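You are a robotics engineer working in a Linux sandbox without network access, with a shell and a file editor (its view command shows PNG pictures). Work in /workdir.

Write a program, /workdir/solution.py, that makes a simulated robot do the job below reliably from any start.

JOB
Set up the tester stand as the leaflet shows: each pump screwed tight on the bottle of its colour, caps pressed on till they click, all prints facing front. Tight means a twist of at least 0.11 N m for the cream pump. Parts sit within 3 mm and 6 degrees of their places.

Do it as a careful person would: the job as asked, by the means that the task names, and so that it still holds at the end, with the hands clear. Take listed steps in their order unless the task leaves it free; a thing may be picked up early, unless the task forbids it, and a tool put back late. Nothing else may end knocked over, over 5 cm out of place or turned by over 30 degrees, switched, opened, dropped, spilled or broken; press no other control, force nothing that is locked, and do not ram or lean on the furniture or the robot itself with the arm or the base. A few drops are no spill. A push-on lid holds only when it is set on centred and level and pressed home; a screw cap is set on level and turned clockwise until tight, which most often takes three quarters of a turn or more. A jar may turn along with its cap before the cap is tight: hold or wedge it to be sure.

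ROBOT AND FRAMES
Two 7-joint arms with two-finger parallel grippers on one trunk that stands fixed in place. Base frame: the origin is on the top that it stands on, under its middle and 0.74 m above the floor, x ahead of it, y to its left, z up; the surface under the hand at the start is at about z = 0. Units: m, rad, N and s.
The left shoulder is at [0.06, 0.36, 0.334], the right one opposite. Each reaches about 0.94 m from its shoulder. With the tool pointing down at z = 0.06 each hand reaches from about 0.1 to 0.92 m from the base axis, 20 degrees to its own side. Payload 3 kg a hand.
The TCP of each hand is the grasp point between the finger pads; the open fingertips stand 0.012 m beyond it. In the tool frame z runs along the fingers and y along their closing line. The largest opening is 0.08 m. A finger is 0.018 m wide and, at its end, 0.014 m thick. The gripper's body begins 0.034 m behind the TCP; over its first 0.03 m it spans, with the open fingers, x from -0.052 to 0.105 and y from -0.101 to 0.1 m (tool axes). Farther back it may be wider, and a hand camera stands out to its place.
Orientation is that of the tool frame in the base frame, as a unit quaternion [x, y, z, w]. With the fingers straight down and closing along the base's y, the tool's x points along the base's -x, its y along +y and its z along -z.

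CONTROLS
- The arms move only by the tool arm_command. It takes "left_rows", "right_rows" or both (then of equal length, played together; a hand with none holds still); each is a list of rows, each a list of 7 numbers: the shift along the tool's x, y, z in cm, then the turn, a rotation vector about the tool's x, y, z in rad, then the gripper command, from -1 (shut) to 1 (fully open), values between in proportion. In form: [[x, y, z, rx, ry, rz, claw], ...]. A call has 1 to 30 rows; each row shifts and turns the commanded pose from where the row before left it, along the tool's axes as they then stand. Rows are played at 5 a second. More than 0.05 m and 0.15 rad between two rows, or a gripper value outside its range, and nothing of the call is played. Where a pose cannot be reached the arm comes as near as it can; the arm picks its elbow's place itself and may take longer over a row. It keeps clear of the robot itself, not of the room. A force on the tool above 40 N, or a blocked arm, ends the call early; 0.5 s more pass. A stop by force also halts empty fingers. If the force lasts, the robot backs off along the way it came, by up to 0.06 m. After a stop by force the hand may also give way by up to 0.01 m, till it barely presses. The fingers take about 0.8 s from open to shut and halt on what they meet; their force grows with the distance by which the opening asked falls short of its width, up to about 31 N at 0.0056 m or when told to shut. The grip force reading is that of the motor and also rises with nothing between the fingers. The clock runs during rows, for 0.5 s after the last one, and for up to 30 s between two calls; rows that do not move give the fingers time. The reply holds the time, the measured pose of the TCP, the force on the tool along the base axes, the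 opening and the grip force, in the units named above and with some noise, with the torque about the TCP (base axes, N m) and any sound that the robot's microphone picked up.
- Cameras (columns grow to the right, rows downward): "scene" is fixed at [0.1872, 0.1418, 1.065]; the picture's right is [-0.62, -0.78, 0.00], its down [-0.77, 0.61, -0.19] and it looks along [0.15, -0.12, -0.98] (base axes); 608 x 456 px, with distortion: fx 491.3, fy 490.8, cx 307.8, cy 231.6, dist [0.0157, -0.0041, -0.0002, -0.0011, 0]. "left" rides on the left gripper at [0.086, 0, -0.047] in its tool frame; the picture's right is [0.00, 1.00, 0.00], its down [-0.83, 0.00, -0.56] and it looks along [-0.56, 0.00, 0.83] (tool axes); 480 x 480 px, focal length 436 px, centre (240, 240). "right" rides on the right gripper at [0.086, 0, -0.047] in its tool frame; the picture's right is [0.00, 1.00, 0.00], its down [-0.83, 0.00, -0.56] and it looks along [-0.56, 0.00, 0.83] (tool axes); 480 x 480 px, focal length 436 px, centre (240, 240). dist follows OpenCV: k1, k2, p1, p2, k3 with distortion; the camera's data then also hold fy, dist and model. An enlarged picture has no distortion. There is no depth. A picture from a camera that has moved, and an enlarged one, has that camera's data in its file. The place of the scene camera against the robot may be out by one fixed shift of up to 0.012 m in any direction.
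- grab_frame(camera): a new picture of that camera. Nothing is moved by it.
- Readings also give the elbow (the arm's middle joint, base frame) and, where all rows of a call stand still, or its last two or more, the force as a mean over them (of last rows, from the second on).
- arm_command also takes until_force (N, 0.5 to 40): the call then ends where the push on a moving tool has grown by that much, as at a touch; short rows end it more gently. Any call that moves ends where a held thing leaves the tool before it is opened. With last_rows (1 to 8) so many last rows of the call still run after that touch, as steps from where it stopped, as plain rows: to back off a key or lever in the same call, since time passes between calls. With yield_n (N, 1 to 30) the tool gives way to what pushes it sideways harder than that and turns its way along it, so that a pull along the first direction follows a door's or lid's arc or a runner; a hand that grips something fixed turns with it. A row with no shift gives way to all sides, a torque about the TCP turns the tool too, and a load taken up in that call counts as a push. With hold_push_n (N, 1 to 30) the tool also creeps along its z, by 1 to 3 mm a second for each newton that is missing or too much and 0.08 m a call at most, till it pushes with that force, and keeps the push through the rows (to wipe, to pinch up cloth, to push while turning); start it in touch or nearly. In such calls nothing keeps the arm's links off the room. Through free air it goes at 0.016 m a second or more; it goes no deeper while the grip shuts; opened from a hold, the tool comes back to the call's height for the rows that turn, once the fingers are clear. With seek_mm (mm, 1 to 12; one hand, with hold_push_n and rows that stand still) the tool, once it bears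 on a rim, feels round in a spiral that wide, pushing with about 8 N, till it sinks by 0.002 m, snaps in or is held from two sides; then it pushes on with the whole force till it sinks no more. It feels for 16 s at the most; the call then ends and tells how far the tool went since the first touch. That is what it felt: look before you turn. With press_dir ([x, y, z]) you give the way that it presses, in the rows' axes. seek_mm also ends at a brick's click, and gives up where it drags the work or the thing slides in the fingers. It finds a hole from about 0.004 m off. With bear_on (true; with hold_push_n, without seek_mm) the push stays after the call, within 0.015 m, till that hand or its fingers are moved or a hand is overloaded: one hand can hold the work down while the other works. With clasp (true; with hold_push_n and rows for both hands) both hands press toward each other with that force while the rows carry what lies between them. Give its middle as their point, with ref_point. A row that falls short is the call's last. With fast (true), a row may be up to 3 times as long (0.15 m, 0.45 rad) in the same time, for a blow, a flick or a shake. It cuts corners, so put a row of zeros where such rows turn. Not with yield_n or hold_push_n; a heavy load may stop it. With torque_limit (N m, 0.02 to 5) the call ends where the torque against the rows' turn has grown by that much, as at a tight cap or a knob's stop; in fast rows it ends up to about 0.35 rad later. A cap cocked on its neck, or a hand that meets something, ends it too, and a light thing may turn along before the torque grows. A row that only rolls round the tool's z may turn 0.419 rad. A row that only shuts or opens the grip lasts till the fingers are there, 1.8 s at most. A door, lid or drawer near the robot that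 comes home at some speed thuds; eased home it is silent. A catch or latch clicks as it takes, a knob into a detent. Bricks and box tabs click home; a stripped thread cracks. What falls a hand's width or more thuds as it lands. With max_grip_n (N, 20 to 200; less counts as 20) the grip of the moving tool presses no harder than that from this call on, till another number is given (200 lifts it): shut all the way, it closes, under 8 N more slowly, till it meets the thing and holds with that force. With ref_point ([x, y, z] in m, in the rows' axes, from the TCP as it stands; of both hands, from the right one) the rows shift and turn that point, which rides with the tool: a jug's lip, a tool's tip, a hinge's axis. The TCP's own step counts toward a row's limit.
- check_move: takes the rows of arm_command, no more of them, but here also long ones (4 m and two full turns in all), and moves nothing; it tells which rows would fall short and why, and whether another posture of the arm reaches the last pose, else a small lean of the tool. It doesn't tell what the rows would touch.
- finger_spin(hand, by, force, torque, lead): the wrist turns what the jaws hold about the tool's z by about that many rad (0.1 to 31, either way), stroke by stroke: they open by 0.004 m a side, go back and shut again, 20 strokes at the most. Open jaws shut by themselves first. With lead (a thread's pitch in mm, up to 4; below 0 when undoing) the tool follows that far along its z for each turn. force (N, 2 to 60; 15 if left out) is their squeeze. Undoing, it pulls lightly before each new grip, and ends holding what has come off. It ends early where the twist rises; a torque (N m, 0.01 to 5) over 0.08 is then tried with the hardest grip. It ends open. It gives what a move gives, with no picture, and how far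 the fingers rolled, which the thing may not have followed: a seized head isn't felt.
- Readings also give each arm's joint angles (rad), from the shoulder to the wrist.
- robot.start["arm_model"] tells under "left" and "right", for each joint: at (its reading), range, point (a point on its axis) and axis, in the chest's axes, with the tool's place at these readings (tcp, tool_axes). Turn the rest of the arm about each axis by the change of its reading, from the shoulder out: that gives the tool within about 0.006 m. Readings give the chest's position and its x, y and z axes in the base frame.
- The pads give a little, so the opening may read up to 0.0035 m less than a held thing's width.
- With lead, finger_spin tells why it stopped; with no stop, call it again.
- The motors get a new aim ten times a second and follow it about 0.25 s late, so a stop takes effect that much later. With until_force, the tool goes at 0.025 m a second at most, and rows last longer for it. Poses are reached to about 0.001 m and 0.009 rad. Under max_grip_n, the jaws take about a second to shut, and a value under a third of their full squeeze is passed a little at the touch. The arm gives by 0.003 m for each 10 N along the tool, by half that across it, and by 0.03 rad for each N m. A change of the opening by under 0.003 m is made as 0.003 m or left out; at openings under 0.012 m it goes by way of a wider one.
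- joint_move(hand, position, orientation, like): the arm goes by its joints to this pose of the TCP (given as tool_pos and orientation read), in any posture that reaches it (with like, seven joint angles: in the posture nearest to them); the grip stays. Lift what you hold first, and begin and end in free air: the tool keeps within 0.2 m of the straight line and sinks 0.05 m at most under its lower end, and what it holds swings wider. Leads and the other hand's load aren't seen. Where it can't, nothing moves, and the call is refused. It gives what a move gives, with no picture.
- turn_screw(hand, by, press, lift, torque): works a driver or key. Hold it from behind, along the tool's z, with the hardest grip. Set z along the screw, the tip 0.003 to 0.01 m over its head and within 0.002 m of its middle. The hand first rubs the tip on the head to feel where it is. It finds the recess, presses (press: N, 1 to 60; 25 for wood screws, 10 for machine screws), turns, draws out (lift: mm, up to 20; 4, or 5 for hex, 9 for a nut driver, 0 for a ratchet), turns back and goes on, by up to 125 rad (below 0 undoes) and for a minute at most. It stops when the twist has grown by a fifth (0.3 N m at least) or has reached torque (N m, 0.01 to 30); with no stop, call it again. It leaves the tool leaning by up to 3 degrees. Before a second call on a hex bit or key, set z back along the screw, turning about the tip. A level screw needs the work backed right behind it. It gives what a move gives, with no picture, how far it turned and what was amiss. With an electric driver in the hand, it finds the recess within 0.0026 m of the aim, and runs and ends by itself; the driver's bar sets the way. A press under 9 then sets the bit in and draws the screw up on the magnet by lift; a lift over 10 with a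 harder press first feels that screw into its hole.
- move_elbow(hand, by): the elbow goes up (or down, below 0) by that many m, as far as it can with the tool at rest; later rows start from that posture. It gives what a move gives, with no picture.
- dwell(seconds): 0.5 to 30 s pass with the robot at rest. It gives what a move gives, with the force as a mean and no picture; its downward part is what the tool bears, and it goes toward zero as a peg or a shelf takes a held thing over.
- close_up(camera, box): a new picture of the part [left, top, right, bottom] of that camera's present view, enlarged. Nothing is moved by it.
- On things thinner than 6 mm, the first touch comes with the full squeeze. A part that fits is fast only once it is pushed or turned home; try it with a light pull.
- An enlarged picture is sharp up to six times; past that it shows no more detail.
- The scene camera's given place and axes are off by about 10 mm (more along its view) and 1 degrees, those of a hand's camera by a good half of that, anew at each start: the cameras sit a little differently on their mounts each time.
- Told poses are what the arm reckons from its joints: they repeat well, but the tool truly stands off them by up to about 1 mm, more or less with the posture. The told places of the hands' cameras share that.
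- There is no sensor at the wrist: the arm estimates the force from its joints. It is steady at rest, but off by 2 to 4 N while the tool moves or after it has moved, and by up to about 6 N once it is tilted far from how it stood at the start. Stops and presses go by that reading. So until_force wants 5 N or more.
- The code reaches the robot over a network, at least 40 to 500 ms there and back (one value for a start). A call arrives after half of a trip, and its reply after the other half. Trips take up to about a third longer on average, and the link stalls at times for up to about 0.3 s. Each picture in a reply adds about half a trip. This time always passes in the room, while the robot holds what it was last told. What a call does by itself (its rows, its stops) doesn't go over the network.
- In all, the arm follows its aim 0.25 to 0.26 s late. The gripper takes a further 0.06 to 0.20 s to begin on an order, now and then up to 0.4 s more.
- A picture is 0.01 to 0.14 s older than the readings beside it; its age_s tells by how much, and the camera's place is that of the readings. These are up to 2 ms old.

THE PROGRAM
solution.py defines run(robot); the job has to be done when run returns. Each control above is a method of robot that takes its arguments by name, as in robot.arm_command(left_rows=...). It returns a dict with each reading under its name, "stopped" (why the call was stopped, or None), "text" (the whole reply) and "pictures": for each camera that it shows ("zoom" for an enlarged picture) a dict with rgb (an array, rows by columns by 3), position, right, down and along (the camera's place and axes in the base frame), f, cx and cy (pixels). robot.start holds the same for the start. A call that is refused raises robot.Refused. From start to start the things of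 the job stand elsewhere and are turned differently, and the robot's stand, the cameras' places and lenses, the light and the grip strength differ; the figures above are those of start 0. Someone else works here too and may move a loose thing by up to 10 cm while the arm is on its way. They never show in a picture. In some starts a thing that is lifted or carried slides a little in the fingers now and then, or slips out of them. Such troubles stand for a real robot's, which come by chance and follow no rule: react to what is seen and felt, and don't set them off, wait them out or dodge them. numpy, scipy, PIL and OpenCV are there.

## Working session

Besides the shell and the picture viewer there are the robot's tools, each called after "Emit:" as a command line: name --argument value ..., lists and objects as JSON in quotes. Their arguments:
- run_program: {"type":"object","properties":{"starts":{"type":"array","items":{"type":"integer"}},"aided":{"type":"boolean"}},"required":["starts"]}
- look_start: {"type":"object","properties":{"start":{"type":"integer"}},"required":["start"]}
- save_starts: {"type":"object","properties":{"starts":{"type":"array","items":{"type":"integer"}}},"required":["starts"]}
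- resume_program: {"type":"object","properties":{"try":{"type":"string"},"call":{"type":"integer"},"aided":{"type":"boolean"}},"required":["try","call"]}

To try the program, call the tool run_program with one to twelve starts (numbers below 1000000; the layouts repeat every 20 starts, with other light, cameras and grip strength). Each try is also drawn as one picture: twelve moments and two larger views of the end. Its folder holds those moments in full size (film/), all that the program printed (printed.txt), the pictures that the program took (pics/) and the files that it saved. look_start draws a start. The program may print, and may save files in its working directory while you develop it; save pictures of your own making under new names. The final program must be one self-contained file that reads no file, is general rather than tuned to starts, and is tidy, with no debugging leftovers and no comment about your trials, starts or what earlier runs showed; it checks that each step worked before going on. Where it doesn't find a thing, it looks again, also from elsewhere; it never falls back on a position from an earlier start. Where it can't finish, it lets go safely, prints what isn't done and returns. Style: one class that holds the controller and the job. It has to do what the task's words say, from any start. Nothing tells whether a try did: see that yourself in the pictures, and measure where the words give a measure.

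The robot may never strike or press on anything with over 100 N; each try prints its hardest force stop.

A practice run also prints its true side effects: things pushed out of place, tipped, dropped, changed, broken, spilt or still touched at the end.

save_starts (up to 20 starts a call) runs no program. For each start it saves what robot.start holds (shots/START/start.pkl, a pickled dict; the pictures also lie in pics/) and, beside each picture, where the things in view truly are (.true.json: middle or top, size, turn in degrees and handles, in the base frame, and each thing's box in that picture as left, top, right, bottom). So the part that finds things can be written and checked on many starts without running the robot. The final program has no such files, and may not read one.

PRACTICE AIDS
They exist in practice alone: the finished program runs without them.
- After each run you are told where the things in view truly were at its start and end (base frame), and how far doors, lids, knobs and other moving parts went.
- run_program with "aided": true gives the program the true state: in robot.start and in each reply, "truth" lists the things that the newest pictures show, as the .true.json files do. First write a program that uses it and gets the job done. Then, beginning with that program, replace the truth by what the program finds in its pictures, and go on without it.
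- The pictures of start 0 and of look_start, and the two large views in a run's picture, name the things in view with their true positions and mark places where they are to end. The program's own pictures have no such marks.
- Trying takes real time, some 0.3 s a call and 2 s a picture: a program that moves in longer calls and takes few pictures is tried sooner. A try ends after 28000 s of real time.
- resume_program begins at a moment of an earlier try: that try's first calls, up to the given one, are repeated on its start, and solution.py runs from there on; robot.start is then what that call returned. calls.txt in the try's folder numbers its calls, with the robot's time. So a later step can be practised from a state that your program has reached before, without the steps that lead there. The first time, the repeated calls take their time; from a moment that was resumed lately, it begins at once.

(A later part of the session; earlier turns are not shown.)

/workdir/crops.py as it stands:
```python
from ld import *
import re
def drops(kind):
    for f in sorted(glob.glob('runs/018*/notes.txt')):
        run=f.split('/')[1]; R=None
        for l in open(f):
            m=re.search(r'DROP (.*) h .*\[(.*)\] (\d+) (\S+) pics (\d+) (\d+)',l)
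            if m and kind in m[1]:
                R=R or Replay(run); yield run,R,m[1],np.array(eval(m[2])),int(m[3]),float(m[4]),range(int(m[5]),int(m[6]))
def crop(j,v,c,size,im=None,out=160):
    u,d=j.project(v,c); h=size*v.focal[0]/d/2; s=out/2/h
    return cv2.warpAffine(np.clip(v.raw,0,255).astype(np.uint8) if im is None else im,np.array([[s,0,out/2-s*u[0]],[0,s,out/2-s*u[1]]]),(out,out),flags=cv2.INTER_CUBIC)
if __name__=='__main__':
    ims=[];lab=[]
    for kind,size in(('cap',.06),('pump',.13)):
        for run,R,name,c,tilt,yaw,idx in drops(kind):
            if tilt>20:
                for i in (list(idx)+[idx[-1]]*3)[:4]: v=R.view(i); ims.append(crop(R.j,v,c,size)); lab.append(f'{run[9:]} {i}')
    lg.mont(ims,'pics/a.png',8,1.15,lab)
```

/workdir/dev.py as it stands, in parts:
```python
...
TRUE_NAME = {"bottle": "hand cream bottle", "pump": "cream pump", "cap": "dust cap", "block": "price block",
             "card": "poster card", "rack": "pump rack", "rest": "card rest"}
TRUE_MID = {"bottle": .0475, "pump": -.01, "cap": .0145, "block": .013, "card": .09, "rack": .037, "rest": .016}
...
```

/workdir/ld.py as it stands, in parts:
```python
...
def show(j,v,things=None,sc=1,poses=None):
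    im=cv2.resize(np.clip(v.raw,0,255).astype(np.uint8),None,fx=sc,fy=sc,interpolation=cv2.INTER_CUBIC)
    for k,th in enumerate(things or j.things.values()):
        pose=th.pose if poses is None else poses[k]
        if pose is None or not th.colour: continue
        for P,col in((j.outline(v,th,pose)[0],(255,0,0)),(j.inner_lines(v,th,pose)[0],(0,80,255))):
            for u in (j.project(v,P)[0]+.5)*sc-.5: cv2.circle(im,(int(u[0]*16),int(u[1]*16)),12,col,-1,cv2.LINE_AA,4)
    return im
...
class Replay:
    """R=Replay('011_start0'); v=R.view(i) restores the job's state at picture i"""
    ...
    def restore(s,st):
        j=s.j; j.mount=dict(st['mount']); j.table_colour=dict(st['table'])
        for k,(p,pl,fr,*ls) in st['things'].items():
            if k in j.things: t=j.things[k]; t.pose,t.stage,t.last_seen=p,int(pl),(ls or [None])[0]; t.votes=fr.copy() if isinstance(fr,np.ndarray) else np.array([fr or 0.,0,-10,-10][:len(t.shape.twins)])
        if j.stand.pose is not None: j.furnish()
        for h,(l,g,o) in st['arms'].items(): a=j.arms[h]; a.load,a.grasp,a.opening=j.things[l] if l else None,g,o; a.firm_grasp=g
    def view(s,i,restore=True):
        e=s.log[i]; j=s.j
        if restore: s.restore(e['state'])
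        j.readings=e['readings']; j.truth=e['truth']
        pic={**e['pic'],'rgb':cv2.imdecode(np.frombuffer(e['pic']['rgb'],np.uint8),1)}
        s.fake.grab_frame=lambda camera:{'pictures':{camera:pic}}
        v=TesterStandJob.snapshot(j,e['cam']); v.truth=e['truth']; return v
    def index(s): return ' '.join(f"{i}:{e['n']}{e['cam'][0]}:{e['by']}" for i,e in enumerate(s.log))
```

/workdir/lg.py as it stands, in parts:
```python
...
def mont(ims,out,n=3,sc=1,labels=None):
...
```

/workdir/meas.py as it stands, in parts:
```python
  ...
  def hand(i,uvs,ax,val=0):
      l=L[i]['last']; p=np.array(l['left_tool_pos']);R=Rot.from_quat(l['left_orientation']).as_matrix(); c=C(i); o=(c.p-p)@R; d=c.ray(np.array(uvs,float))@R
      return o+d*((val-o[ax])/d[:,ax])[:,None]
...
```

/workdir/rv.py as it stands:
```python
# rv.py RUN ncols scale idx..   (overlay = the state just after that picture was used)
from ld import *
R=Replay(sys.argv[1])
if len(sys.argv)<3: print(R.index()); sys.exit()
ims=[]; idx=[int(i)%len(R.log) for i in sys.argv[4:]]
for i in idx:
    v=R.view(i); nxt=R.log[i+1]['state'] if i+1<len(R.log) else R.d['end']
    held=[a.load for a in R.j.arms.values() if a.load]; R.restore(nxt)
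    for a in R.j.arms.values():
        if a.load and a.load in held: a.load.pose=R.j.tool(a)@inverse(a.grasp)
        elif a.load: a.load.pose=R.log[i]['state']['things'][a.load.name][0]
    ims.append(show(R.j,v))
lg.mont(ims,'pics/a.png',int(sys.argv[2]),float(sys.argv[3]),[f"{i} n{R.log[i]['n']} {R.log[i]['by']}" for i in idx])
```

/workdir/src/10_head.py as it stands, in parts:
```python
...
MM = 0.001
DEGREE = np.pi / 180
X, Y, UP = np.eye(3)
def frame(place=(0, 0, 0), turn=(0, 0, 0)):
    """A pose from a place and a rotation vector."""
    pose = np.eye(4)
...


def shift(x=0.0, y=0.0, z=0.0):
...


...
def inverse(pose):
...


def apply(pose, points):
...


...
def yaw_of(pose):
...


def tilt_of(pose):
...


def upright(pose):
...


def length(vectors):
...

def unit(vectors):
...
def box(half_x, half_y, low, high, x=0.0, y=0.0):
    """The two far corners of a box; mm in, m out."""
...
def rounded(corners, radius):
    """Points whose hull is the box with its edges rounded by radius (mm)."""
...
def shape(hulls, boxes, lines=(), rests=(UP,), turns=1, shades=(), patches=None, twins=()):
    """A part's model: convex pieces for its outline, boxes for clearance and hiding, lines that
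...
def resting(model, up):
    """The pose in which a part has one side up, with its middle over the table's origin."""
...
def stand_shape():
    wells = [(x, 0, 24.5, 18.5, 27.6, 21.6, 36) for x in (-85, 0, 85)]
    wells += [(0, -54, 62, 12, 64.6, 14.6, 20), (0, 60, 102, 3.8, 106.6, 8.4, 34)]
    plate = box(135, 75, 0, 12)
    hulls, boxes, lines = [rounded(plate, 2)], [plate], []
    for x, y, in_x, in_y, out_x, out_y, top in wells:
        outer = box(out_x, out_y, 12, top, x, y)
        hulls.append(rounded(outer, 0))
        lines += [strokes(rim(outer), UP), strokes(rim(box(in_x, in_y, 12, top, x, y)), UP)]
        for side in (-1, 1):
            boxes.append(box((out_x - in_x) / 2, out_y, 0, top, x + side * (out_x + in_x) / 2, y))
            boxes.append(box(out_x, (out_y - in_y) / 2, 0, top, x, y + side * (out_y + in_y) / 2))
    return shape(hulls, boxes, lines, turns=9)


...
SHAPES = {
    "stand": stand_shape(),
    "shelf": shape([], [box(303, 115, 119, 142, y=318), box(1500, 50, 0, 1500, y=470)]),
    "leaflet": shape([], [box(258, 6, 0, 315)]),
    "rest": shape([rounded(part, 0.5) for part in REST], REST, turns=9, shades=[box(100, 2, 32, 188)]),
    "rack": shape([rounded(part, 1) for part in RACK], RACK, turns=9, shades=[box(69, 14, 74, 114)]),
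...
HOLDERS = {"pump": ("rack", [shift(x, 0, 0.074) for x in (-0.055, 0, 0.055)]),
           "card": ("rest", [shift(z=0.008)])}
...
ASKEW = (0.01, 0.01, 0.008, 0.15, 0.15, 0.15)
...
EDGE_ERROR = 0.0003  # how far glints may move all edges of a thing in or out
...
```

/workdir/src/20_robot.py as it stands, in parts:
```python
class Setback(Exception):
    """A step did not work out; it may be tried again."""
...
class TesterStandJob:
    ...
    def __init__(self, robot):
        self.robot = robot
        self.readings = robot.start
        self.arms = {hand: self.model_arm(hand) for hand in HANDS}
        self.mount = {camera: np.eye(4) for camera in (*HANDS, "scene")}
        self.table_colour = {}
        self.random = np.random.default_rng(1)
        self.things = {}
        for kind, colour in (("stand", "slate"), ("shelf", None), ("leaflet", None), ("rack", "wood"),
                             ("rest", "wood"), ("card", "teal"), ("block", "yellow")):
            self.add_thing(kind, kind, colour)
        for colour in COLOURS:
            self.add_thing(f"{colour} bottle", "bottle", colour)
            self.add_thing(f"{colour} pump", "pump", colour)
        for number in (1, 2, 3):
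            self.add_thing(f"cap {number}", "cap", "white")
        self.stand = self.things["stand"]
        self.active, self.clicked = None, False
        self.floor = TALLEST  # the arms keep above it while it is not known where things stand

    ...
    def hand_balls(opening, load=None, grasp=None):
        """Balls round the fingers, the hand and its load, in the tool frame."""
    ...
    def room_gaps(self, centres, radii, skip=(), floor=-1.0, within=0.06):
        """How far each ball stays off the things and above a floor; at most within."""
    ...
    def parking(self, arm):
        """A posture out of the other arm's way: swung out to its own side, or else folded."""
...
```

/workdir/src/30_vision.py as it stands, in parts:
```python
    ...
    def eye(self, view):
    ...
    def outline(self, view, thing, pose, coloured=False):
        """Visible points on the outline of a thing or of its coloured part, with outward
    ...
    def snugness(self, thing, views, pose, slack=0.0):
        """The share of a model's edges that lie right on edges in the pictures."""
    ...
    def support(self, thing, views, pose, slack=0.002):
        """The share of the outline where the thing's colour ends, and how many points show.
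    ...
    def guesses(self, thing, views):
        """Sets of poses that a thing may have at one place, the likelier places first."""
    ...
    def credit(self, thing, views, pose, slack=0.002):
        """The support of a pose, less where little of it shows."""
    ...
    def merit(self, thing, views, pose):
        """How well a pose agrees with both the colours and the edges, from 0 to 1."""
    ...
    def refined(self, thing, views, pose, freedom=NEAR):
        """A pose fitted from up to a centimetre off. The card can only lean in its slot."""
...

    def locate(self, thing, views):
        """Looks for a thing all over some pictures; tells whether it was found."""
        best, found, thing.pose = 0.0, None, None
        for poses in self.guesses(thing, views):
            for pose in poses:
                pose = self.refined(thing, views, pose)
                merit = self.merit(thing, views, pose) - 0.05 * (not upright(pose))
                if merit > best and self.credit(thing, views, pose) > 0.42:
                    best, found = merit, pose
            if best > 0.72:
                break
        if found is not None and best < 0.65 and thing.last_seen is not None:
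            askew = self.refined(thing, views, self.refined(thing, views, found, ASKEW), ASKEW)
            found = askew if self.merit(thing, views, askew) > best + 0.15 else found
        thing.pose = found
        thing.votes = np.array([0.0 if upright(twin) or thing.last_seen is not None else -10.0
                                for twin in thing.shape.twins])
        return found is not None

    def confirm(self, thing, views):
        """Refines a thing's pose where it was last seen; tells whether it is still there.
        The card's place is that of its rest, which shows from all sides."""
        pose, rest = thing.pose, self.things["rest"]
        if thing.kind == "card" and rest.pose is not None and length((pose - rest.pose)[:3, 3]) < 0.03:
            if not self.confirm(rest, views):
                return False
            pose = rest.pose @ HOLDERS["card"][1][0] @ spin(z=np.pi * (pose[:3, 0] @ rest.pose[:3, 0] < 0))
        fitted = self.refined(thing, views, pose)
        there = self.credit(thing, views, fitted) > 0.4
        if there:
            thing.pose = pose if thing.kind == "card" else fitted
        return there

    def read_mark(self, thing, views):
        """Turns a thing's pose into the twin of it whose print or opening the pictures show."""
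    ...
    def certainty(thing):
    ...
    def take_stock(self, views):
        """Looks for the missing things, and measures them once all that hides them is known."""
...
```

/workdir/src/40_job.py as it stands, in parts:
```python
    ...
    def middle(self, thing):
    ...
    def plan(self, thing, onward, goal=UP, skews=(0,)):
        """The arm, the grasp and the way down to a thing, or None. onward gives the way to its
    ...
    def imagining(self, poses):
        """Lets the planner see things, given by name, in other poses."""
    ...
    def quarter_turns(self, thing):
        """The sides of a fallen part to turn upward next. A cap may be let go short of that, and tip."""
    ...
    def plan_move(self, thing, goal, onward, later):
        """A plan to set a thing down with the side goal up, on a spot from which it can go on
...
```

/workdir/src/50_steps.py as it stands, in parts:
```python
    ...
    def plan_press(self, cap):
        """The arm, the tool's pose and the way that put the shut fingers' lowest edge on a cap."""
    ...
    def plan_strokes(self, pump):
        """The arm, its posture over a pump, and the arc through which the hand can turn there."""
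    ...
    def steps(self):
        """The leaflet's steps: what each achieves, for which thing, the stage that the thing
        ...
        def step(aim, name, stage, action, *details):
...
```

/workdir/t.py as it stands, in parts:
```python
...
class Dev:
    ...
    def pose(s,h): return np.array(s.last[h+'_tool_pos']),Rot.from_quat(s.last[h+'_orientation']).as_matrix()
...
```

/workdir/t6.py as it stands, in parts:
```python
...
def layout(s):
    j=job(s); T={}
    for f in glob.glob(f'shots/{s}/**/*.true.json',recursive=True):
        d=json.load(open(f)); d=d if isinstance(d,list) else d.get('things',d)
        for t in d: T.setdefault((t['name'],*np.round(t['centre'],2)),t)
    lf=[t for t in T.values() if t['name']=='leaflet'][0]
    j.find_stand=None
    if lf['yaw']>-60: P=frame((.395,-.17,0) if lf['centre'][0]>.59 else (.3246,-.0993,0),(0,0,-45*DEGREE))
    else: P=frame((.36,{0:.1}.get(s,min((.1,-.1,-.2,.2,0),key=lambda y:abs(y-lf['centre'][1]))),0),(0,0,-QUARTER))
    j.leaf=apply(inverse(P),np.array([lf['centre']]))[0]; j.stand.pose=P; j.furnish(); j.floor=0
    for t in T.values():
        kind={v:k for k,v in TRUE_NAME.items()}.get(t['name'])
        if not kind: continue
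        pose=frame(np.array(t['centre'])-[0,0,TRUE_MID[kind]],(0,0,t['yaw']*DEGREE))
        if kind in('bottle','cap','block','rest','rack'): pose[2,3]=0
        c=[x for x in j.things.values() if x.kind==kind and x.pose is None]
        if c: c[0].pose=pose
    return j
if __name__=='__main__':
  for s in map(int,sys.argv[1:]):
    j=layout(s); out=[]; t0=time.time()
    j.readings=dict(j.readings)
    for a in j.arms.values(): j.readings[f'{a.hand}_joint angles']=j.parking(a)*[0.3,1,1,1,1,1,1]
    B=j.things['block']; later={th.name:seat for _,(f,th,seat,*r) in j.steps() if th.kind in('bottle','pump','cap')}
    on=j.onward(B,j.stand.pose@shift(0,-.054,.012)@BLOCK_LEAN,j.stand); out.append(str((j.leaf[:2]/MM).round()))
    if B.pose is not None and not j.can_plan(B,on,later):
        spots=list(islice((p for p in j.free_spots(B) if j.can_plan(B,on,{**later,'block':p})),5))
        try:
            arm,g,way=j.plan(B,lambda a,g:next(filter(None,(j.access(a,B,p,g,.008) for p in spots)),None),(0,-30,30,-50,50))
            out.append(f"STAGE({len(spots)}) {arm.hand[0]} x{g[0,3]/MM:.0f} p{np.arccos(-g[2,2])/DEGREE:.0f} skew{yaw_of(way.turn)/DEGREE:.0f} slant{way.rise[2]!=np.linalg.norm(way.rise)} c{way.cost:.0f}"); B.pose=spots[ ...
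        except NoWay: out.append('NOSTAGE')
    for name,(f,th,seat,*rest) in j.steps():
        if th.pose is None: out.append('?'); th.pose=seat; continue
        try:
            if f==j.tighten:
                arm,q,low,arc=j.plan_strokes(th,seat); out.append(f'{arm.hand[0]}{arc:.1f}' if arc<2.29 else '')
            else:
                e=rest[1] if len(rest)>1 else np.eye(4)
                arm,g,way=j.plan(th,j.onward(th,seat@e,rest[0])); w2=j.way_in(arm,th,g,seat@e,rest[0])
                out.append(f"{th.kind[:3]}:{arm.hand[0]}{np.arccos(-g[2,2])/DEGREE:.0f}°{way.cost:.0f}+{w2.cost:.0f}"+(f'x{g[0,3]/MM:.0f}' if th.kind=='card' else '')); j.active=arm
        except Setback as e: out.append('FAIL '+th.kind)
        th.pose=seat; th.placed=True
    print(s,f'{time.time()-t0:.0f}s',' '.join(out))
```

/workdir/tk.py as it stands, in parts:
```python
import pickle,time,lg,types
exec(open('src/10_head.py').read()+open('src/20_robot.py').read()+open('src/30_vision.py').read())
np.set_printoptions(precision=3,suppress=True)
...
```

View /workdir/pics/a.png

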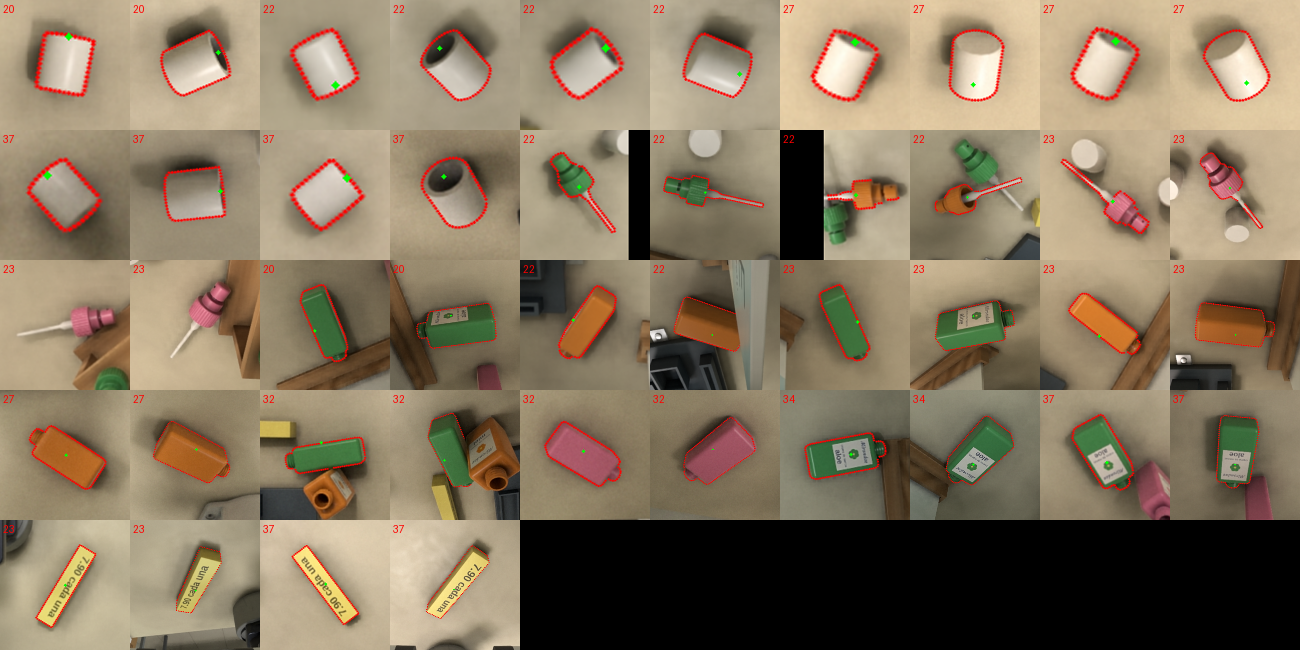

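```bash
cd /workdir; cat > t21.py <<'E'
from crops import *
R=Replay('018_start23'); j=R.j; V=[R.view(i) for i in (72,73)]; th=j.things['orange pump']; th.last_seen=np.zeros(3); j.locate(th,V); print(th.pose[:3,3],[ (t['centre'],t['tilt']) for t in V[0].truth if 'pump' in t['name']])
for run,i,name in (('018_start25',50,'cap 2'),('018_start34',49,'cap 2'),('017_start18',77,'cap 2')):
    R=Replay(run); j=R.j; v=R.view(i); th=j.things[name]; th.last_seen=np.zeros(3); ok=j.locate(th,[v])
    if ok: j.read_mark(th,[v]); print(run,th.pose[:3,3],th.pose[2,:3].round(2),th.votes,j.merit(th,[v],th.pose))
    else: print(run,'not found')
E
python t21.py; python rv.py 018_start34 3 .7 49; cp pics/a.png pics/b.png
```

```text
[0.5821 0.1221 0.0183] [([0.487, -0.113, 0.064], 0), ([0.43, -0.141, 0.014], 90), ([0.589, 0.129, 0.021], 107), ([0.478, -0.058, 0.037], 0)]
018_start25 [ 0.201  -0.3286  0.029 ] [ 0. -0. -1.] [1. 0.] 0.7901020291981382
018_start34 [ 0.3729 -0.3878  0.029 ] [-0. -0. -1.] [1. 0.] 0.7932881310474691
017_start18 [ 0.3515 -0.0655 -0.    ] [0. 0. 1.] [ 0.  -0.5] 0.4810894845219825
```

```bash
cd /workdir; python - <<'E'
from crops import *
R=Replay('017_start18'); print(R.index()[-200:]); j=R.j; ims=[]
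for i in (77,):
    v=R.view(i); th=j.things['cap 2']; th.last_seen=np.zeros(3); j.locate(th,[v]); print(inverse(j.stand.pose)@th.pose[:,3]); im=show(j,v); ims+=[im,crop(j,v,j.middle(th),.1,None,480)]
lg.mont(ims,'pics/a.png',2,.8,['a','b'])
E
```

```text
0:339l:look_at<side_view 71:341r:measure_load<measure_load 72:342l:side_view<measure_load 73:348r:let_go<install 74:350r:let_go<install 75:371r:take<install 76:373r:take<install 77:389r:look_at<search
[-0.1343 -0.0086  0.      1.    ]
```

View /workdir/pics/a.png

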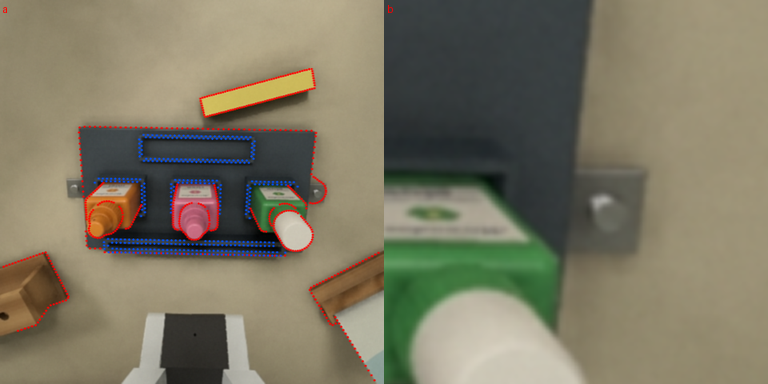

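```bash
cd /workdir; python - <<'E'
def sub(path, old, new, count=1):
    s=open(path).read(); assert s.count(old)>=1, (path, old[:60]); open(path,'w').write(s.replace(old,new,count))
V='src/30_vision.py'
sub(V,'''                if merit > best and self.credit(thing, views, pose) > 0.42:
''','''                if merit > best and self.credit(thing, views, pose) > 0.42 and self.has_room(thing, pose):
''')
sub(V,'''            found = askew if self.merit(thing, views, askew) > best + 0.15 else found
''','''            found = askew if self.merit(thing, views, askew) > max(best + 0.15, 0.6) else found if best > 0.55 else None
''')
sub(V,'''    def locate(self''','''    def has_room(self, thing, pose):
        """Whether the core of a thing in this pose keeps out of all other things."""
        low, high = thing.shape.boxes[0]
        core = (low + high) / 2 + 0.35 * (high - low) * np.array(list(product((-1, 0, 1), repeat=3)))
        return self.room_gaps(apply(pose, core), 0.0, [thing]).min() > 0

    def locate(self''')
sub('src/10_head.py','''hulls, boxes, lines = [rounded(plate, 2)], [plate], []''','''hulls, boxes, lines = [rounded(plate, 2)], [plate, box(158, 12, 0, 8)], []''')
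E
cat > t22.py <<'E'
# survey on logged pictures
from ld import *
import os
for run in sys.argv[1:] or sorted(os.listdir('runs')):
    if not (sys.argv[1:] or run[:3] in('016','017','018')) or not os.path.exists(f'runs/{run}/log.pkl'): continue
    R=Replay(run); j=R.j; idx=[i for i,e in enumerate(R.log[:36]) if e['by'] in('look_at<calibrate','look_at<survey')]
    R.restore(R.log[min(idx[-1]+1,len(R.log)-1)]['state']); V=[R.view(i,False) for i in idx]; T={}
    for v in V:
        for t in v.truth: T.setdefault((t['name'],*np.round(t['centre'],2)),t)
    for t in j.things.values():
        if t.colour and t.kind!='stand': t.pose=t.last_seen=None
    t0=time.time(); j.take_stock(V); out=[]; lo=[]
    for t in j.things.values():
        if t.kind not in TRUE_NAME: continue
        if t.pose is None: out.append(t.name+' MISSING'); continue
        c=[x for x in T.values() if x['name']==TRUE_NAME[t.kind]]
        if not c: continue
        mid=(t.pose@shift(z=TRUE_MID[t.kind]))[:3,3]; x=min(c,key=lambda x:length(mid-x['centre'])); e=length(mid-x['centre'])
        dy=abs((yaw_of(t.pose)/DEGREE-x['yaw']+180)%360-180); m=j.merit(t,V,t.pose); lo.append((round(m,2),t.name))
        if e>.003 or not upright(t.pose): out.append(f'{t.name} err {e/MM:.0f} tilt {tilt_of(t.pose)/DEGREE:.0f}')
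        if t.kind=='block': out.append(f'block {"REV" if dy>90 else "ok"} {j.certainty(t):.1f}')
        if t.kind=='cap' and t.votes[0]<0: out.append(f'capvote {t.votes.round(1)}')
        if t.kind in('bottle','card') and j.certainty(t)<.8: out.append(f'{t.kind[:4]} {j.certainty(t):.1f}')
    print(run,f'{time.time()-t0:.0f}s',[f'{a} {b}' for a,b in sorted(lo)[:2]],'; '.join(out))
E
python t22.py
```

```text
Still running in the background as job /tmp/bash_jobs.1000/9a0957d05e4b (pid 26661).
```

```bash
cat /tmp/bash_jobs.1000/9a0957d05e4b/stdout | sed 's/_start/\//' ; tail -5 /tmp/bash_jobs.1000/9a0957d05e4b/stderr
```

```text
016/0 31s ['0.44 pink bottle', '0.68 green bottle'] card 0.5; block ok 0.9; bott 0.5
016/3 25s ['0.64 cap 3', '0.66 cap 1'] card 0.5; block ok 0.5; bott 0.5; bott 0.0
016/4 24s ['0.67 cap 3', '0.68 orange pump'] card 0.4; block ok 1.4; bott 0.5; bott 0.2
016/5 14s ['0.67 orange pump', '0.72 cap 3'] card 0.6; block ok 1.2; bott 0.4
016/6 31s ['0.69 block', '0.71 cap 3'] card 0.5; block ok 1.4; bott 0.1; bott 0.0
016/7 14s ['0.73 orange pump', '0.78 cap 1'] card 0.0; block ok 2.7; bott 0.2; bott 0.4; bott 0.4
016/8 25s ['0.64 cap 3', '0.67 cap 2'] card 0.0; block ok 0.8; bott 0.3
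016/9 41s ['0.64 cap 3', '0.7 cap 2'] card 0.0; block ok 5.3; bott 0.7
017/11 50s ['0.55 cap 3', '0.59 cap 2'] card 0.5; block ok 2.4; bott 0.4
017/12 27s ['0.54 green bottle', '0.8 block'] card 0.0; block ok 2.7; bott 0.2; bott 0.6
017/13 23s ['0.66 cap 3', '0.67 cap 2'] card 0.4; block ok 1.5; bott 0.5; bott 0.2
017/14 28s ['0.58 rest', '0.66 cap 3'] rack err 520 tilt 0; rest err 554 tilt 0; card MISSING; block ok 0.8; bott 0.2; green pump MISSING; bott 0.5; pink pump MISSING; bott 0.3; orange pump MISSING
017/15 21s ['0.57 card', '0.71 cap 2'] card 0.0; block ok 1.0; bott 0.6
017/17 13s ['0.8 cap 1', '0.83 cap 2'] card 0.4; block ok 1.2; bott 0.4
017/18 17s ['0.72 cap 3', '0.73 cap 1'] card 0.0; block ok 1.5; bott 0.6; bott 0.4
017/19 14s ['0.71 orange pump', '0.76 block'] block ok 0.6; bott 0.1; bott 0.7; bott 0.8
017/4 24s ['0.66 cap 3', '0.66 orange pump'] card 0.4; block ok 1.9; bott 0.5; bott 0.2
017/5 15s ['0.68 orange pump', '0.72 cap 3'] card 0.6; block ok 1.2; bott 0.4
017/9 23s ['0.61 cap 3', '0.7 cap 2'] card 0.0; block ok 2.6; bott 0.6; bott 0.3; bott 0.6
018/20 14s ['0.75 card', '0.77 cap 2'] card 0.5; block ok 0.6; bott 0.0
018/22 13s ['0.72 orange pump', '0.75 cap 1'] card 0.3; block ok 1.7; bott 0.5; bott 0.4; bott 0.7
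018/23 13s ['0.74 block', '0.8 cap 1'] card 0.5; block ok 0.5; bott 0.2; bott 0.0
018/25 14s ['0.77 orange pump', '0.81 cap 3'] card 0.6; block ok 1.1; bott 0.8
018/27 12s ['0.78 cap 1', '0.78 cap 2'] card 0.0; block ok 2.8; bott 0.3; bott 0.4; bott 0.3
018/32 19s ['0.72 cap 2', '0.72 cap 3'] card 0.0; block ok 2.2; bott 0.7; bott 0.4
018/34 21s ['0.45 card', '0.71 cap 3'] card 0.0; block ok 1.4; bott 0.5; bott 0.0; bott 0.4
018/37 15s ['0.78 cap 2', '0.8 orange pump'] card 0.4; block ok 1.1; bott 0.4
```

```bash
cd /workdir; cat > t23.py <<'E'
from ld import *
run,name=sys.argv[1:3]
R=Replay(run); j=R.j; idx=[i for i,e in enumerate(R.log[:36]) if e['by'] in('look_at<calibrate','look_at<survey')]
R.restore(R.log[idx[-1]+1]['state']); V=[R.view(i,False) for i in idx]; th=j.things[name]; P=th.pose
print('logged',P[:3,3],[ (i,round(j.credit(th,[v],P),2),round(j.snugness(th,[v],P,EDGE_ERROR),2)) for i,v in zip(idx,V) if j.support(th,[v],P)[1]>10])
seen=False
for t in j.things.values():
    seen|=t is th
    if t.colour and seen: t.pose=t.last_seen=None
for poses in j.guesses(th,V):
    for p in poses:
        p=j.refined(th,V,p); print(p[:3,3],p[2,:3].round(1),round(yaw_of(p)/DEGREE),round(j.credit(th,V,p),2),round(j.merit(th,V,p),2),j.has_room(th,p))
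E
python t23.py 017_start14 rack; python t23.py 016_start0 "pink bottle" | head -8;  python t23.py 017_start12 "green bottle" | head -7; python t23.py 018_start34 card
```

```text
logged [ 0.5217 -0.269   0.    ] [(2, np.float64(0.49), np.float64(0.44)), (7, np.float64(0.8), np.float64(0.88)), (10, np.float64(0.85), np.float64(0.36)), (11, np.float64(0.68), np.float64(0.62)), (12, np.float64(0.78), np.float64(0.77)), (19, np.float64(0.8), np.float64(0.5))]
[ 0.5219 -0.2691  0.    ] [-0.  0.  1.] -121 0.76 0.68 True
[ 0.5219 -0.2691  0.    ] [ 0. -0.  1.] 59 0.76 0.68 True
[ 0.5219 -0.2691  0.    ] [-0.  0.  1.] -121 0.76 0.68 True
[ 0.5219 -0.2691  0.    ] [ 0. -0.  1.] 59 0.76 0.68 True
[ 0.5219 -0.2691  0.    ] [ 0. -0.  1.] 59 0.77 0.68 True
[ 0.5219 -0.2691  0.    ] [ 0. -0.  1.] 59 0.77 0.68 True
[ 0.5617  0.2504 -0.    ] [-0. -0.  1.] -84 0.72 0.74 True
[ 0.5617  0.2504 -0.    ] [-0. -0.  1.] -84 0.72 0.74 True
[ 0.5617  0.2504 -0.    ] [0. 0. 1.] 96 0.72 0.74 True
[ 0.5617  0.2504 -0.    ] [0. 0. 1.] 96 0.72 0.74 True
[ 0.5392 -0.2403  0.    ] [-0.  0.  1.] -121 0.34 0.38 True
[ 0.5422 -0.2351  0.    ] [ 0. -0.  1.] 59 0.34 0.37 True
[ 0.5575  0.2906 -0.    ] [0. 0. 1.] -84 0.56 0.58 True
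[ 0.5575  0.2906 -0.    ] [-0. -0.  1.] 96 0.56 0.58 True
[0.5646 0.2174 0.    ] [ 0. -0.  1.] -84 0.38 0.4 True
[0.5652 0.2104 0.    ] [-0.  0.  1.] 96 0.35 0.37 True
[0.5667 0.1971 0.    ] [-0. -0.  1.] 96 0.31 0.33 True
[0.5669 0.1967 0.    ] [ 0. -0.  1.] -84 0.31 0.33 True
logged [0.5511 0.2694 0.008 ] [(5, np.float32(0.61), np.float64(0.74)), (10, np.float32(0.59), np.float64(0.52)), (13, np.float32(0.66), np.float64(0.72)), (14, np.float32(0.52), np.float64(0.57))]
[0.5536 0.2696 0.008 ] [-0. -0.  1.] 96 0.81 0.83 TrueTraceback (most recent call last):
  File "/workdir/t23.py", line 5, in <module>
    print('logged',P[:3,3],[ (i,round(j.credit(th,[v],P),2),round(j.snugness(th,[v],P,EDGE_ERROR),2)) for i,v in zip(idx,V) if j.support(th,[v],P)[1]>10])
                   ~^^^^^^
TypeError: 'NoneType' object is not subscriptable
Traceback (most recent call last):
  File "/workdir/t23.py", line 5, in <module>
    print('logged',P[:3,3],[ (i,round(j.credit(th,[v],P),2),round(j.snugness(th,[v],P,EDGE_ERROR),2)) for i,v in zip(idx,V) if j.support(th,[v],P)[1]>10])
                   ~^^^^^^
TypeError: 'NoneType' object is not subscriptable
```

```bash
cd /workdir; python - <<'E'
from ld import *
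R=Replay('017_start14'); j=R.j; idx=[i for i,e in enumerate(R.log[:36]) if e['by'] in('look_at<calibrate','look_at<survey')]
R.restore(R.log[idx[-1]+1]['state']); V=[R.view(i,False) for i in idx]; th=j.things['rack']; rest=j.things['rest']; P=rest.pose
for t in j.things.values():
    if t.colour and t.kind!='stand': t.pose=None
p=j.refined(th,V,frame((.5617,.2504,0),(0,0,-84*DEGREE)))
print(P[:3,3],j.merit(rest,V,P),j.support(rest,V,P),j.support(th,V,p))
vs=[v for v in V if j.support(th,[v],p)[1]>10]
lg.mont([show(j,v,[th],poses=[p]) for v in vs][:4],'pics/a.png',4,.6,['']*4)
E
```

```text
[0.5549 0.27   0.    ] 0.9233667505597549 (np.float64(0.9742758467023173), 352) (np.float64(0.7330852535661467), 411)
```

View /workdir/pics/a.png

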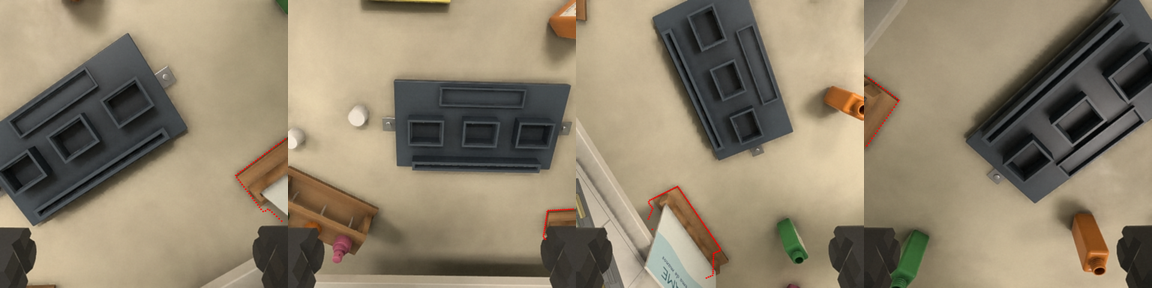

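```bash
cd /workdir; python - <<'E'
def sub(path, old, new, count=1):
    s=open(path).read(); assert s.count(old)>=1, (path, old[:60]); open(path,'w').write(s.replace(old,new,count))
V='src/30_vision.py'
s=open(V).read()
a=s.index('    def locate(self'); b=s.index('    def confirm(self')
s=s[:a]+'''    def best_views(self, thing, views, pose):
        """The few pictures that show most of a thing; a corner alone fits many things."""
        return sorted(views, key=lambda view: -len(self.outline(view, thing, pose)[0]))[:3]

    def locate(self, thing, views):
        """Looks for a thing all over some pictures; tells whether it was found. Once it has
        been lost, it may have either end up, or lie askew on something."""
        best, found, thing.pose, lost = 0.0, None, None, thing.last_seen is not None
        for poses in self.guesses(thing, views):
            for pose in poses:
                some = self.best_views(thing, views, pose)
                pose = self.refined(thing, some, pose)
                merit = self.merit(thing, some, pose) - 0.05 * (not upright(pose))
                if merit > best and self.credit(thing, some, pose) > 0.42 and self.has_room(thing, pose):
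                    best, found = merit, pose
            if best > 0.75:
                break
        if lost and 0 < best < 0.65:
            some = self.best_views(thing, views, found)
            askew = self.refined(thing, some, self.refined(thing, some, found, ASKEW), ASKEW)
            if self.merit(thing, some, askew) > best + 0.15:
                best, found = self.merit(thing, some, askew), askew
        thing.pose = found if best > 0.52 else None
        thing.votes = np.array([0.0 if lost or upright(twin) else -10.0 for twin in thing.shape.twins])
        return thing.pose is not None

'''+s[b:]
open(V,'w').write(s)
sub('src/20_robot.py','''("rack", "wood"),
                             ("rest", "wood"),''','''("rest", "wood"),
                             ("rack", "wood"),''')
E
sed -i 's/m=j.merit(t,V,t.pose)/m=j.merit(t,j.best_views(t,V,t.pose),t.pose)/; /certainty(t)<.8/d' t22.py
(python t22.py $(ls runs | grep -E '^016|^018') > o1.txt 2>&1 &  python t22.py $(ls runs | grep -E '^017') > o2.txt 2>&1; wait); cat o1.txt o2.txt | sed 's/_start/\//'
```

```text
016/0 16s ['0.73 cap 2', '0.74 cap 3'] block ok 0.9; pink bottle MISSING
016/3 16s ['0.63 cap 2', '0.63 cap 3'] block ok 0.5
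016/4 14s ['0.57 block', '0.71 cap 3'] block ok 1.4
016/5 9s ['0.72 orange pump', '0.78 pink pump'] block ok 1.2
016/6 15s ['0.68 cap 3', '0.7 card'] block ok 1.4
016/7 8s ['0.72 orange pump', '0.77 cap 1'] block ok 2.7
016/8 16s ['0.66 cap 2', '0.66 cap 3'] block ok 0.8
016/9 18s ['0.67 cap 3', '0.69 cap 2'] block ok 5.3
018/20 10s ['0.75 cap 1', '0.75 card'] block ok 0.6
018/22 12s ['0.72 orange pump', '0.73 cap 3'] block ok 1.7
018/23 10s ['0.73 block', '0.78 cap 1'] block ok 0.5
018/25 8s ['0.76 orange pump', '0.78 cap 3'] block ok 1.1
018/27 9s ['0.73 cap 3', '0.76 card'] block ok 2.8
018/32 12s ['0.72 cap 3', '0.73 orange pump'] block ok 2.2
018/34 13s ['0.44 card', '0.69 cap 3'] block ok 1.4
018/37 9s ['0.76 cap 1', '0.78 cap 2'] block ok 1.1
017/11 23s ['0.57 orange bottle', '0.58 cap 2'] block ok 2.4; cap 3 MISSING
017/12 14s ['0.59 green bottle', '0.76 cap 2'] block ok 2.7
017/13 14s ['0.65 cap 3', '0.67 cap 1'] block ok 1.5
017/14 15s ['0.49 card', '0.6 rack'] block ok 0.8
017/15 17s ['0.57 card', '0.69 cap 3'] block ok 1.0
017/17 9s ['0.79 cap 1', '0.81 cap 3'] block ok 1.2
017/18 12s ['0.71 cap 3', '0.72 cap 2'] block ok 1.5
017/19 22s ['0.69 cap 3', '0.69 orange pump'] block ok 0.6
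017/4 16s ['0.62 block', '0.7 rack'] block ok 1.9
017/5 9s ['0.72 orange pump', '0.78 cap 2'] block ok 1.2
017/9 12s ['0.62 cap 3', '0.69 cap 2'] block ok 2.6
```

```bash
cd /workdir; python - <<'E'
from crops import *
ims=[];lab=[]
for run,names in (('017_start11',('cap 3','cap 2','orange bottle')),('017_start12',('green bottle',)),('016_start4',('block',)),('017_start14',('card',))):
    R=Replay(run); j=R.j; idx=[i for i,e in enumerate(R.log[:36]) if e['by'] in('look_at<calibrate','look_at<survey')]
    R.restore(R.log[idx[-1]+1]['state']); V=[R.view(i,False) for i in idx]
    for name in names:
        th=j.things[name]
        if th.pose is None: print(run,name,'none'); continue
        for v in j.best_views(th,V,th.pose):
            ims.append(crop(j,v,j.middle(th),th.shape.size*1.6,show(j,v,[th]) if len(ims)%3 else None,200)); lab.append(f'{j.credit(th,[v],th.pose):.2f} {j.snugness(th,[v],th.pose,EDGE_ERROR):.2f}')
lg.mont(ims,'pics/a.png',6,1,lab)
E
```

```text
017_start12 green bottle none
```

View /workdir/pics/a.png

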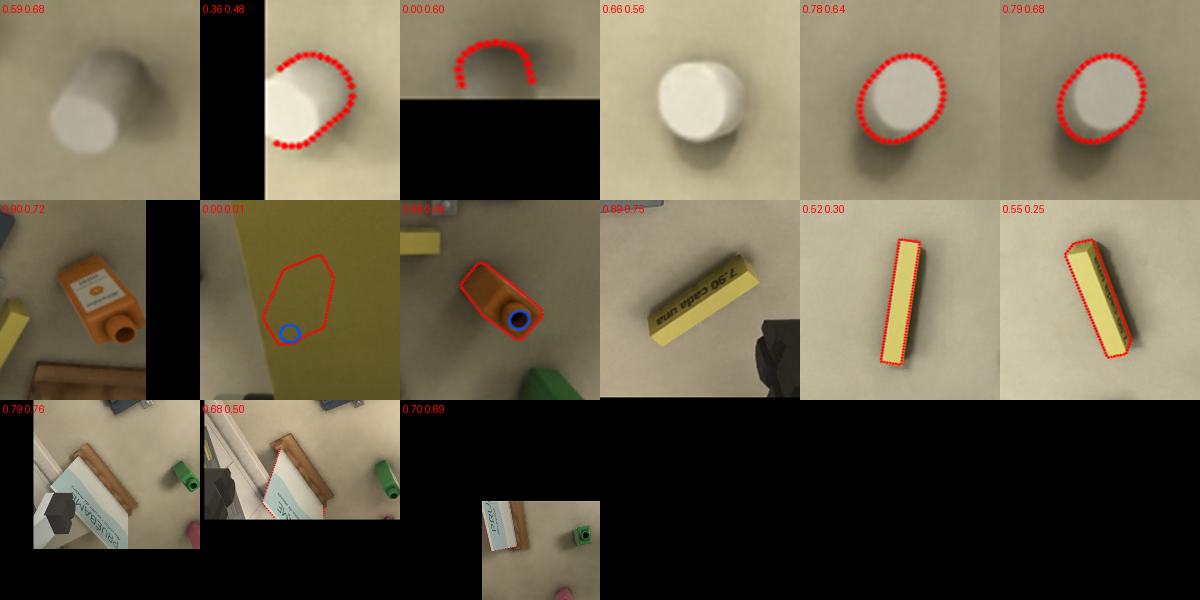

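```bash
cd /workdir; python - <<'E'
from crops import *
R=Replay('017_start11'); j=R.j; idx=[i for i,e in enumerate(R.log[:36]) if e['by'] in('look_at<calibrate','look_at<survey')]
R.restore(R.log[idx[-1]+1]['state']); V=[R.view(i,False) for i in idx]
v=j.best_views(j.things['orange bottle'],V,j.things['orange bottle'].pose)[1]; print([i for i,w in zip(idx,V) if w is v],(inverse(j.stand.pose)@j.eye(v))[:3,3])
sc=cv2.cvtColor(cv2.imread(glob.glob('shots/11/pics/*scene.png')[0]),cv2.COLOR_BGR2RGB)[:,64:544]; sc=cv2.resize(sc,(480,480))
lg.mont([show(j,v),sc],'pics/a.png',2,1,['',''])
E
```

```text
[27] [-0.2744  0.1827  0.4093]
```

View /workdir/pics/a.png

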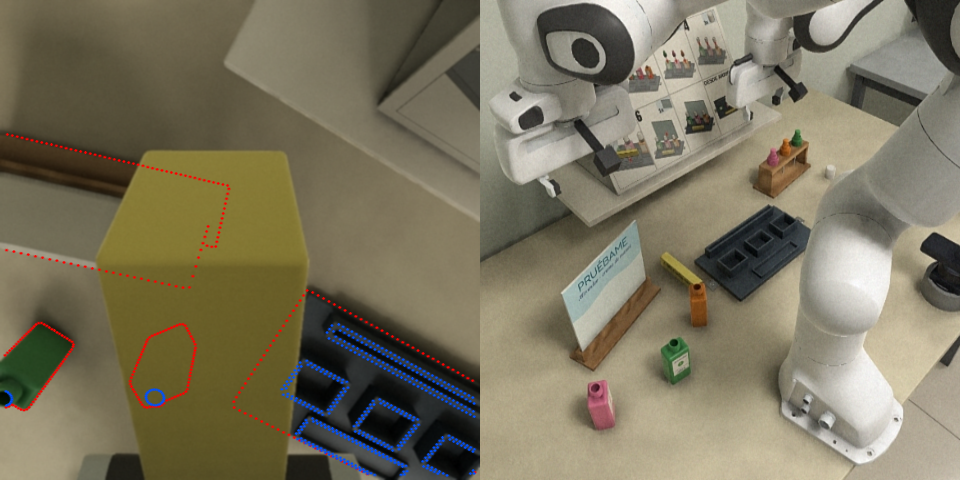

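```bash
cd /workdir; python - <<'E'
def sub(path, old, new, count=1):
    s=open(path).read(); assert s.count(old)>=1, (path, old[:60]); open(path,'w').write(s.replace(old,new,count))
sub('src/30_vision.py','found if best > 0.52 else None','found if best > 0.52 * lost else None')
s=open('t6.py').read()
s=s[:s.index("if __name__")]
s=s.replace("    return j\n","""    j.readings=dict(j.readings)
    for a in j.arms.values(): j.readings[f'{a.hand}_joint angles']=j.parking(a)*[0.3,1,1,1,1,1,1]
    for t in j.things.values(): t.votes=np.array([1.,0,-10,-10][:len(t.shape.twins)])
    return j
def chain(j,th,onward,later={}):
    '''moves th (in thought) till it can go on; returns text, ok'''
    out=[]
    for _ in range(5):
        with j.imagining(later): plan=j.plan(th,onward)
        if plan: return out,plan
        same = UP if upright(th.pose) else unit(th.pose[2, :3])
        for goal in () if th.kind in HOLDERS and upright(th.pose) else (*j.quarter_turns(th), same):
            p=j.plan_move(th,goal,onward,later)
            if p: break
        else: return out,None
        arm,g,way,down=p; out.append(f"{arm.hand[0]}{goal.round(1)}c{way.cost:.0f}+{down.cost:.0f}".replace(' ',''))
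        th.pose=down.spot@inverse(resting(th.shape,goal))@resting(th.shape,np.round(goal))
    return out,None
def onward_of(j,step):
    th,base,*e=step.action.args; return partial(j.way_in,th,th.seat@(e[0] if e else np.eye(4)),base)
""")
s+='''if __name__=='__main__':
  for s in map(int,sys.argv[1:]):
    j=layout(s); out=[]; t0=time.time(); steps=j.steps()
    B=j.things['block']; later={n:t.seat for n,t in j.things.items() if t.kind in('bottle','pump','cap')}
    if B.pose is not None:
        o,p=chain(j,B,onward_of(j,steps[-3]),later); out+=['STAGE']*len(o)+o+['NOSTAGE']*(not p)
    for st in steps[2:-1]:
        th,f=st.thing,st.action.func
        if th.pose is None: out.append('?'); th.pose=th.seat; continue
        try:
            if f==j.tighten: arm,q,low,arc=j.plan_strokes(th); out.append(f'{arm.hand[0]}{arc:.1f}' if arc<2.29 else '')
            elif f==j.press_home: arm,touch,way=j.plan_press(th); out.append(f'pr{np.arccos(-touch[2,2])/DEGREE:.0f}' if touch[2,2]>-.99 else '')
            else:
                on=onward_of(j,st); o,p=chain(j,th,on); out+=o
                if not p: raise Setback()
                arm,g,way=p; w2=on(arm,g)
                out.append(f"{th.kind[:3]}:{arm.hand[0]}{np.arccos(-g[2,2])/DEGREE:.0f}°{way.cost:.0f}+{w2.cost:.0f}"+(f'x{g[0,3]/MM:.0f}' if th.kind=='card' else '')); j.active=arm
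        except Setback as e: out.append('FAIL '+th.kind)
        th.pose=th.seat
    print(s,f'{time.time()-t0:.0f}s',' '.join(filter(None,out)),flush=True)
'''
open('t6.py','w').write(s)
E
cat > t24.py <<'E'
# planning for fallen parts
from t6 import *
rng=np.random.default_rng(int(sys.argv[1]))
for s in map(int,sys.argv[2:]):
  for name,up in (('pink bottle',[X,-X,Y,-Y][rng.integers(4)]),('pink pump',SHAPES['pump'].rests[rng.integers(2)]),('cap 2',X),('cap 3',-UP),('block',[Y,-Y,-UP][rng.integers(3)])):
    j=layout(s); t0=time.time()
    for st in j.steps()[2:]:
        if st.thing.name==name: break
        st.thing.pose=st.thing.seat
    th=st.thing
    if th.pose is None: continue
    c=j.middle(th)*[1,1,0]
    for _ in range(200):
        p=frame(c+np.append(rng.normal(0,.06,2),0),rng.uniform(0,6.3)*UP)@resting(th.shape,up)
        balls=j.hand_balls(0,th,inverse(p))[len(j.hand_balls(0)):]
        if j.room_gaps(balls[:,:3],balls[:,3],[th]).min()>.002 and length(p[:2,3])>.15: break
    th.pose=p; o,plan=chain(j,th,onward_of(j,st))
    print(s,name,up.round(1),f'{time.time()-t0:.0f}s',' '.join(o),f'ok {plan[0].hand[0]} c{plan[2].cost:.0f}' if plan else f'FAIL at {apply(inverse(j.stand.pose),p[None,:3,3])[0].round(2)} base {p[:2,3].round(2)}',flush=True)
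E
export OMP_NUM_THREADS=1 OPENBLAS_NUM_THREADS=1; (timeout 560 python t24.py 1 0 2 4 6 > o1.txt 2>&1 & timeout 560 python t24.py 2 1 3 5 7 > o2.txt 2>&1; wait); cat o1.txt o2.txt
```

```text
Traceback (most recent call last):
  File "/workdir/t24.py", line 6, in <module>
    j=layout(s); t0=time.time()
  File "/workdir/t6.py", line 12, in layout
    else: P=frame((.36,{0:.1}.get(s,min((.1,-.1,-.2,.2,0),key=lambda y:abs(y-lf['centre'][1]))),0),(0,0,-QUARTER))
                                                                                                         ^^^^^^^
NameError: name 'QUARTER' is not defined
Traceback (most recent call last):
  File "/workdir/t24.py", line 6, in <module>
    j=layout(s); t0=time.time()
  File "/workdir/t6.py", line 12, in layout
    else: P=frame((.36,{0:.1}.get(s,min((.1,-.1,-.2,.2,0),key=lambda y:abs(y-lf['centre'][1]))),0),(0,0,-QUARTER))
                                                                                                         ^^^^^^^
NameError: name 'QUARTER' is not defined
```

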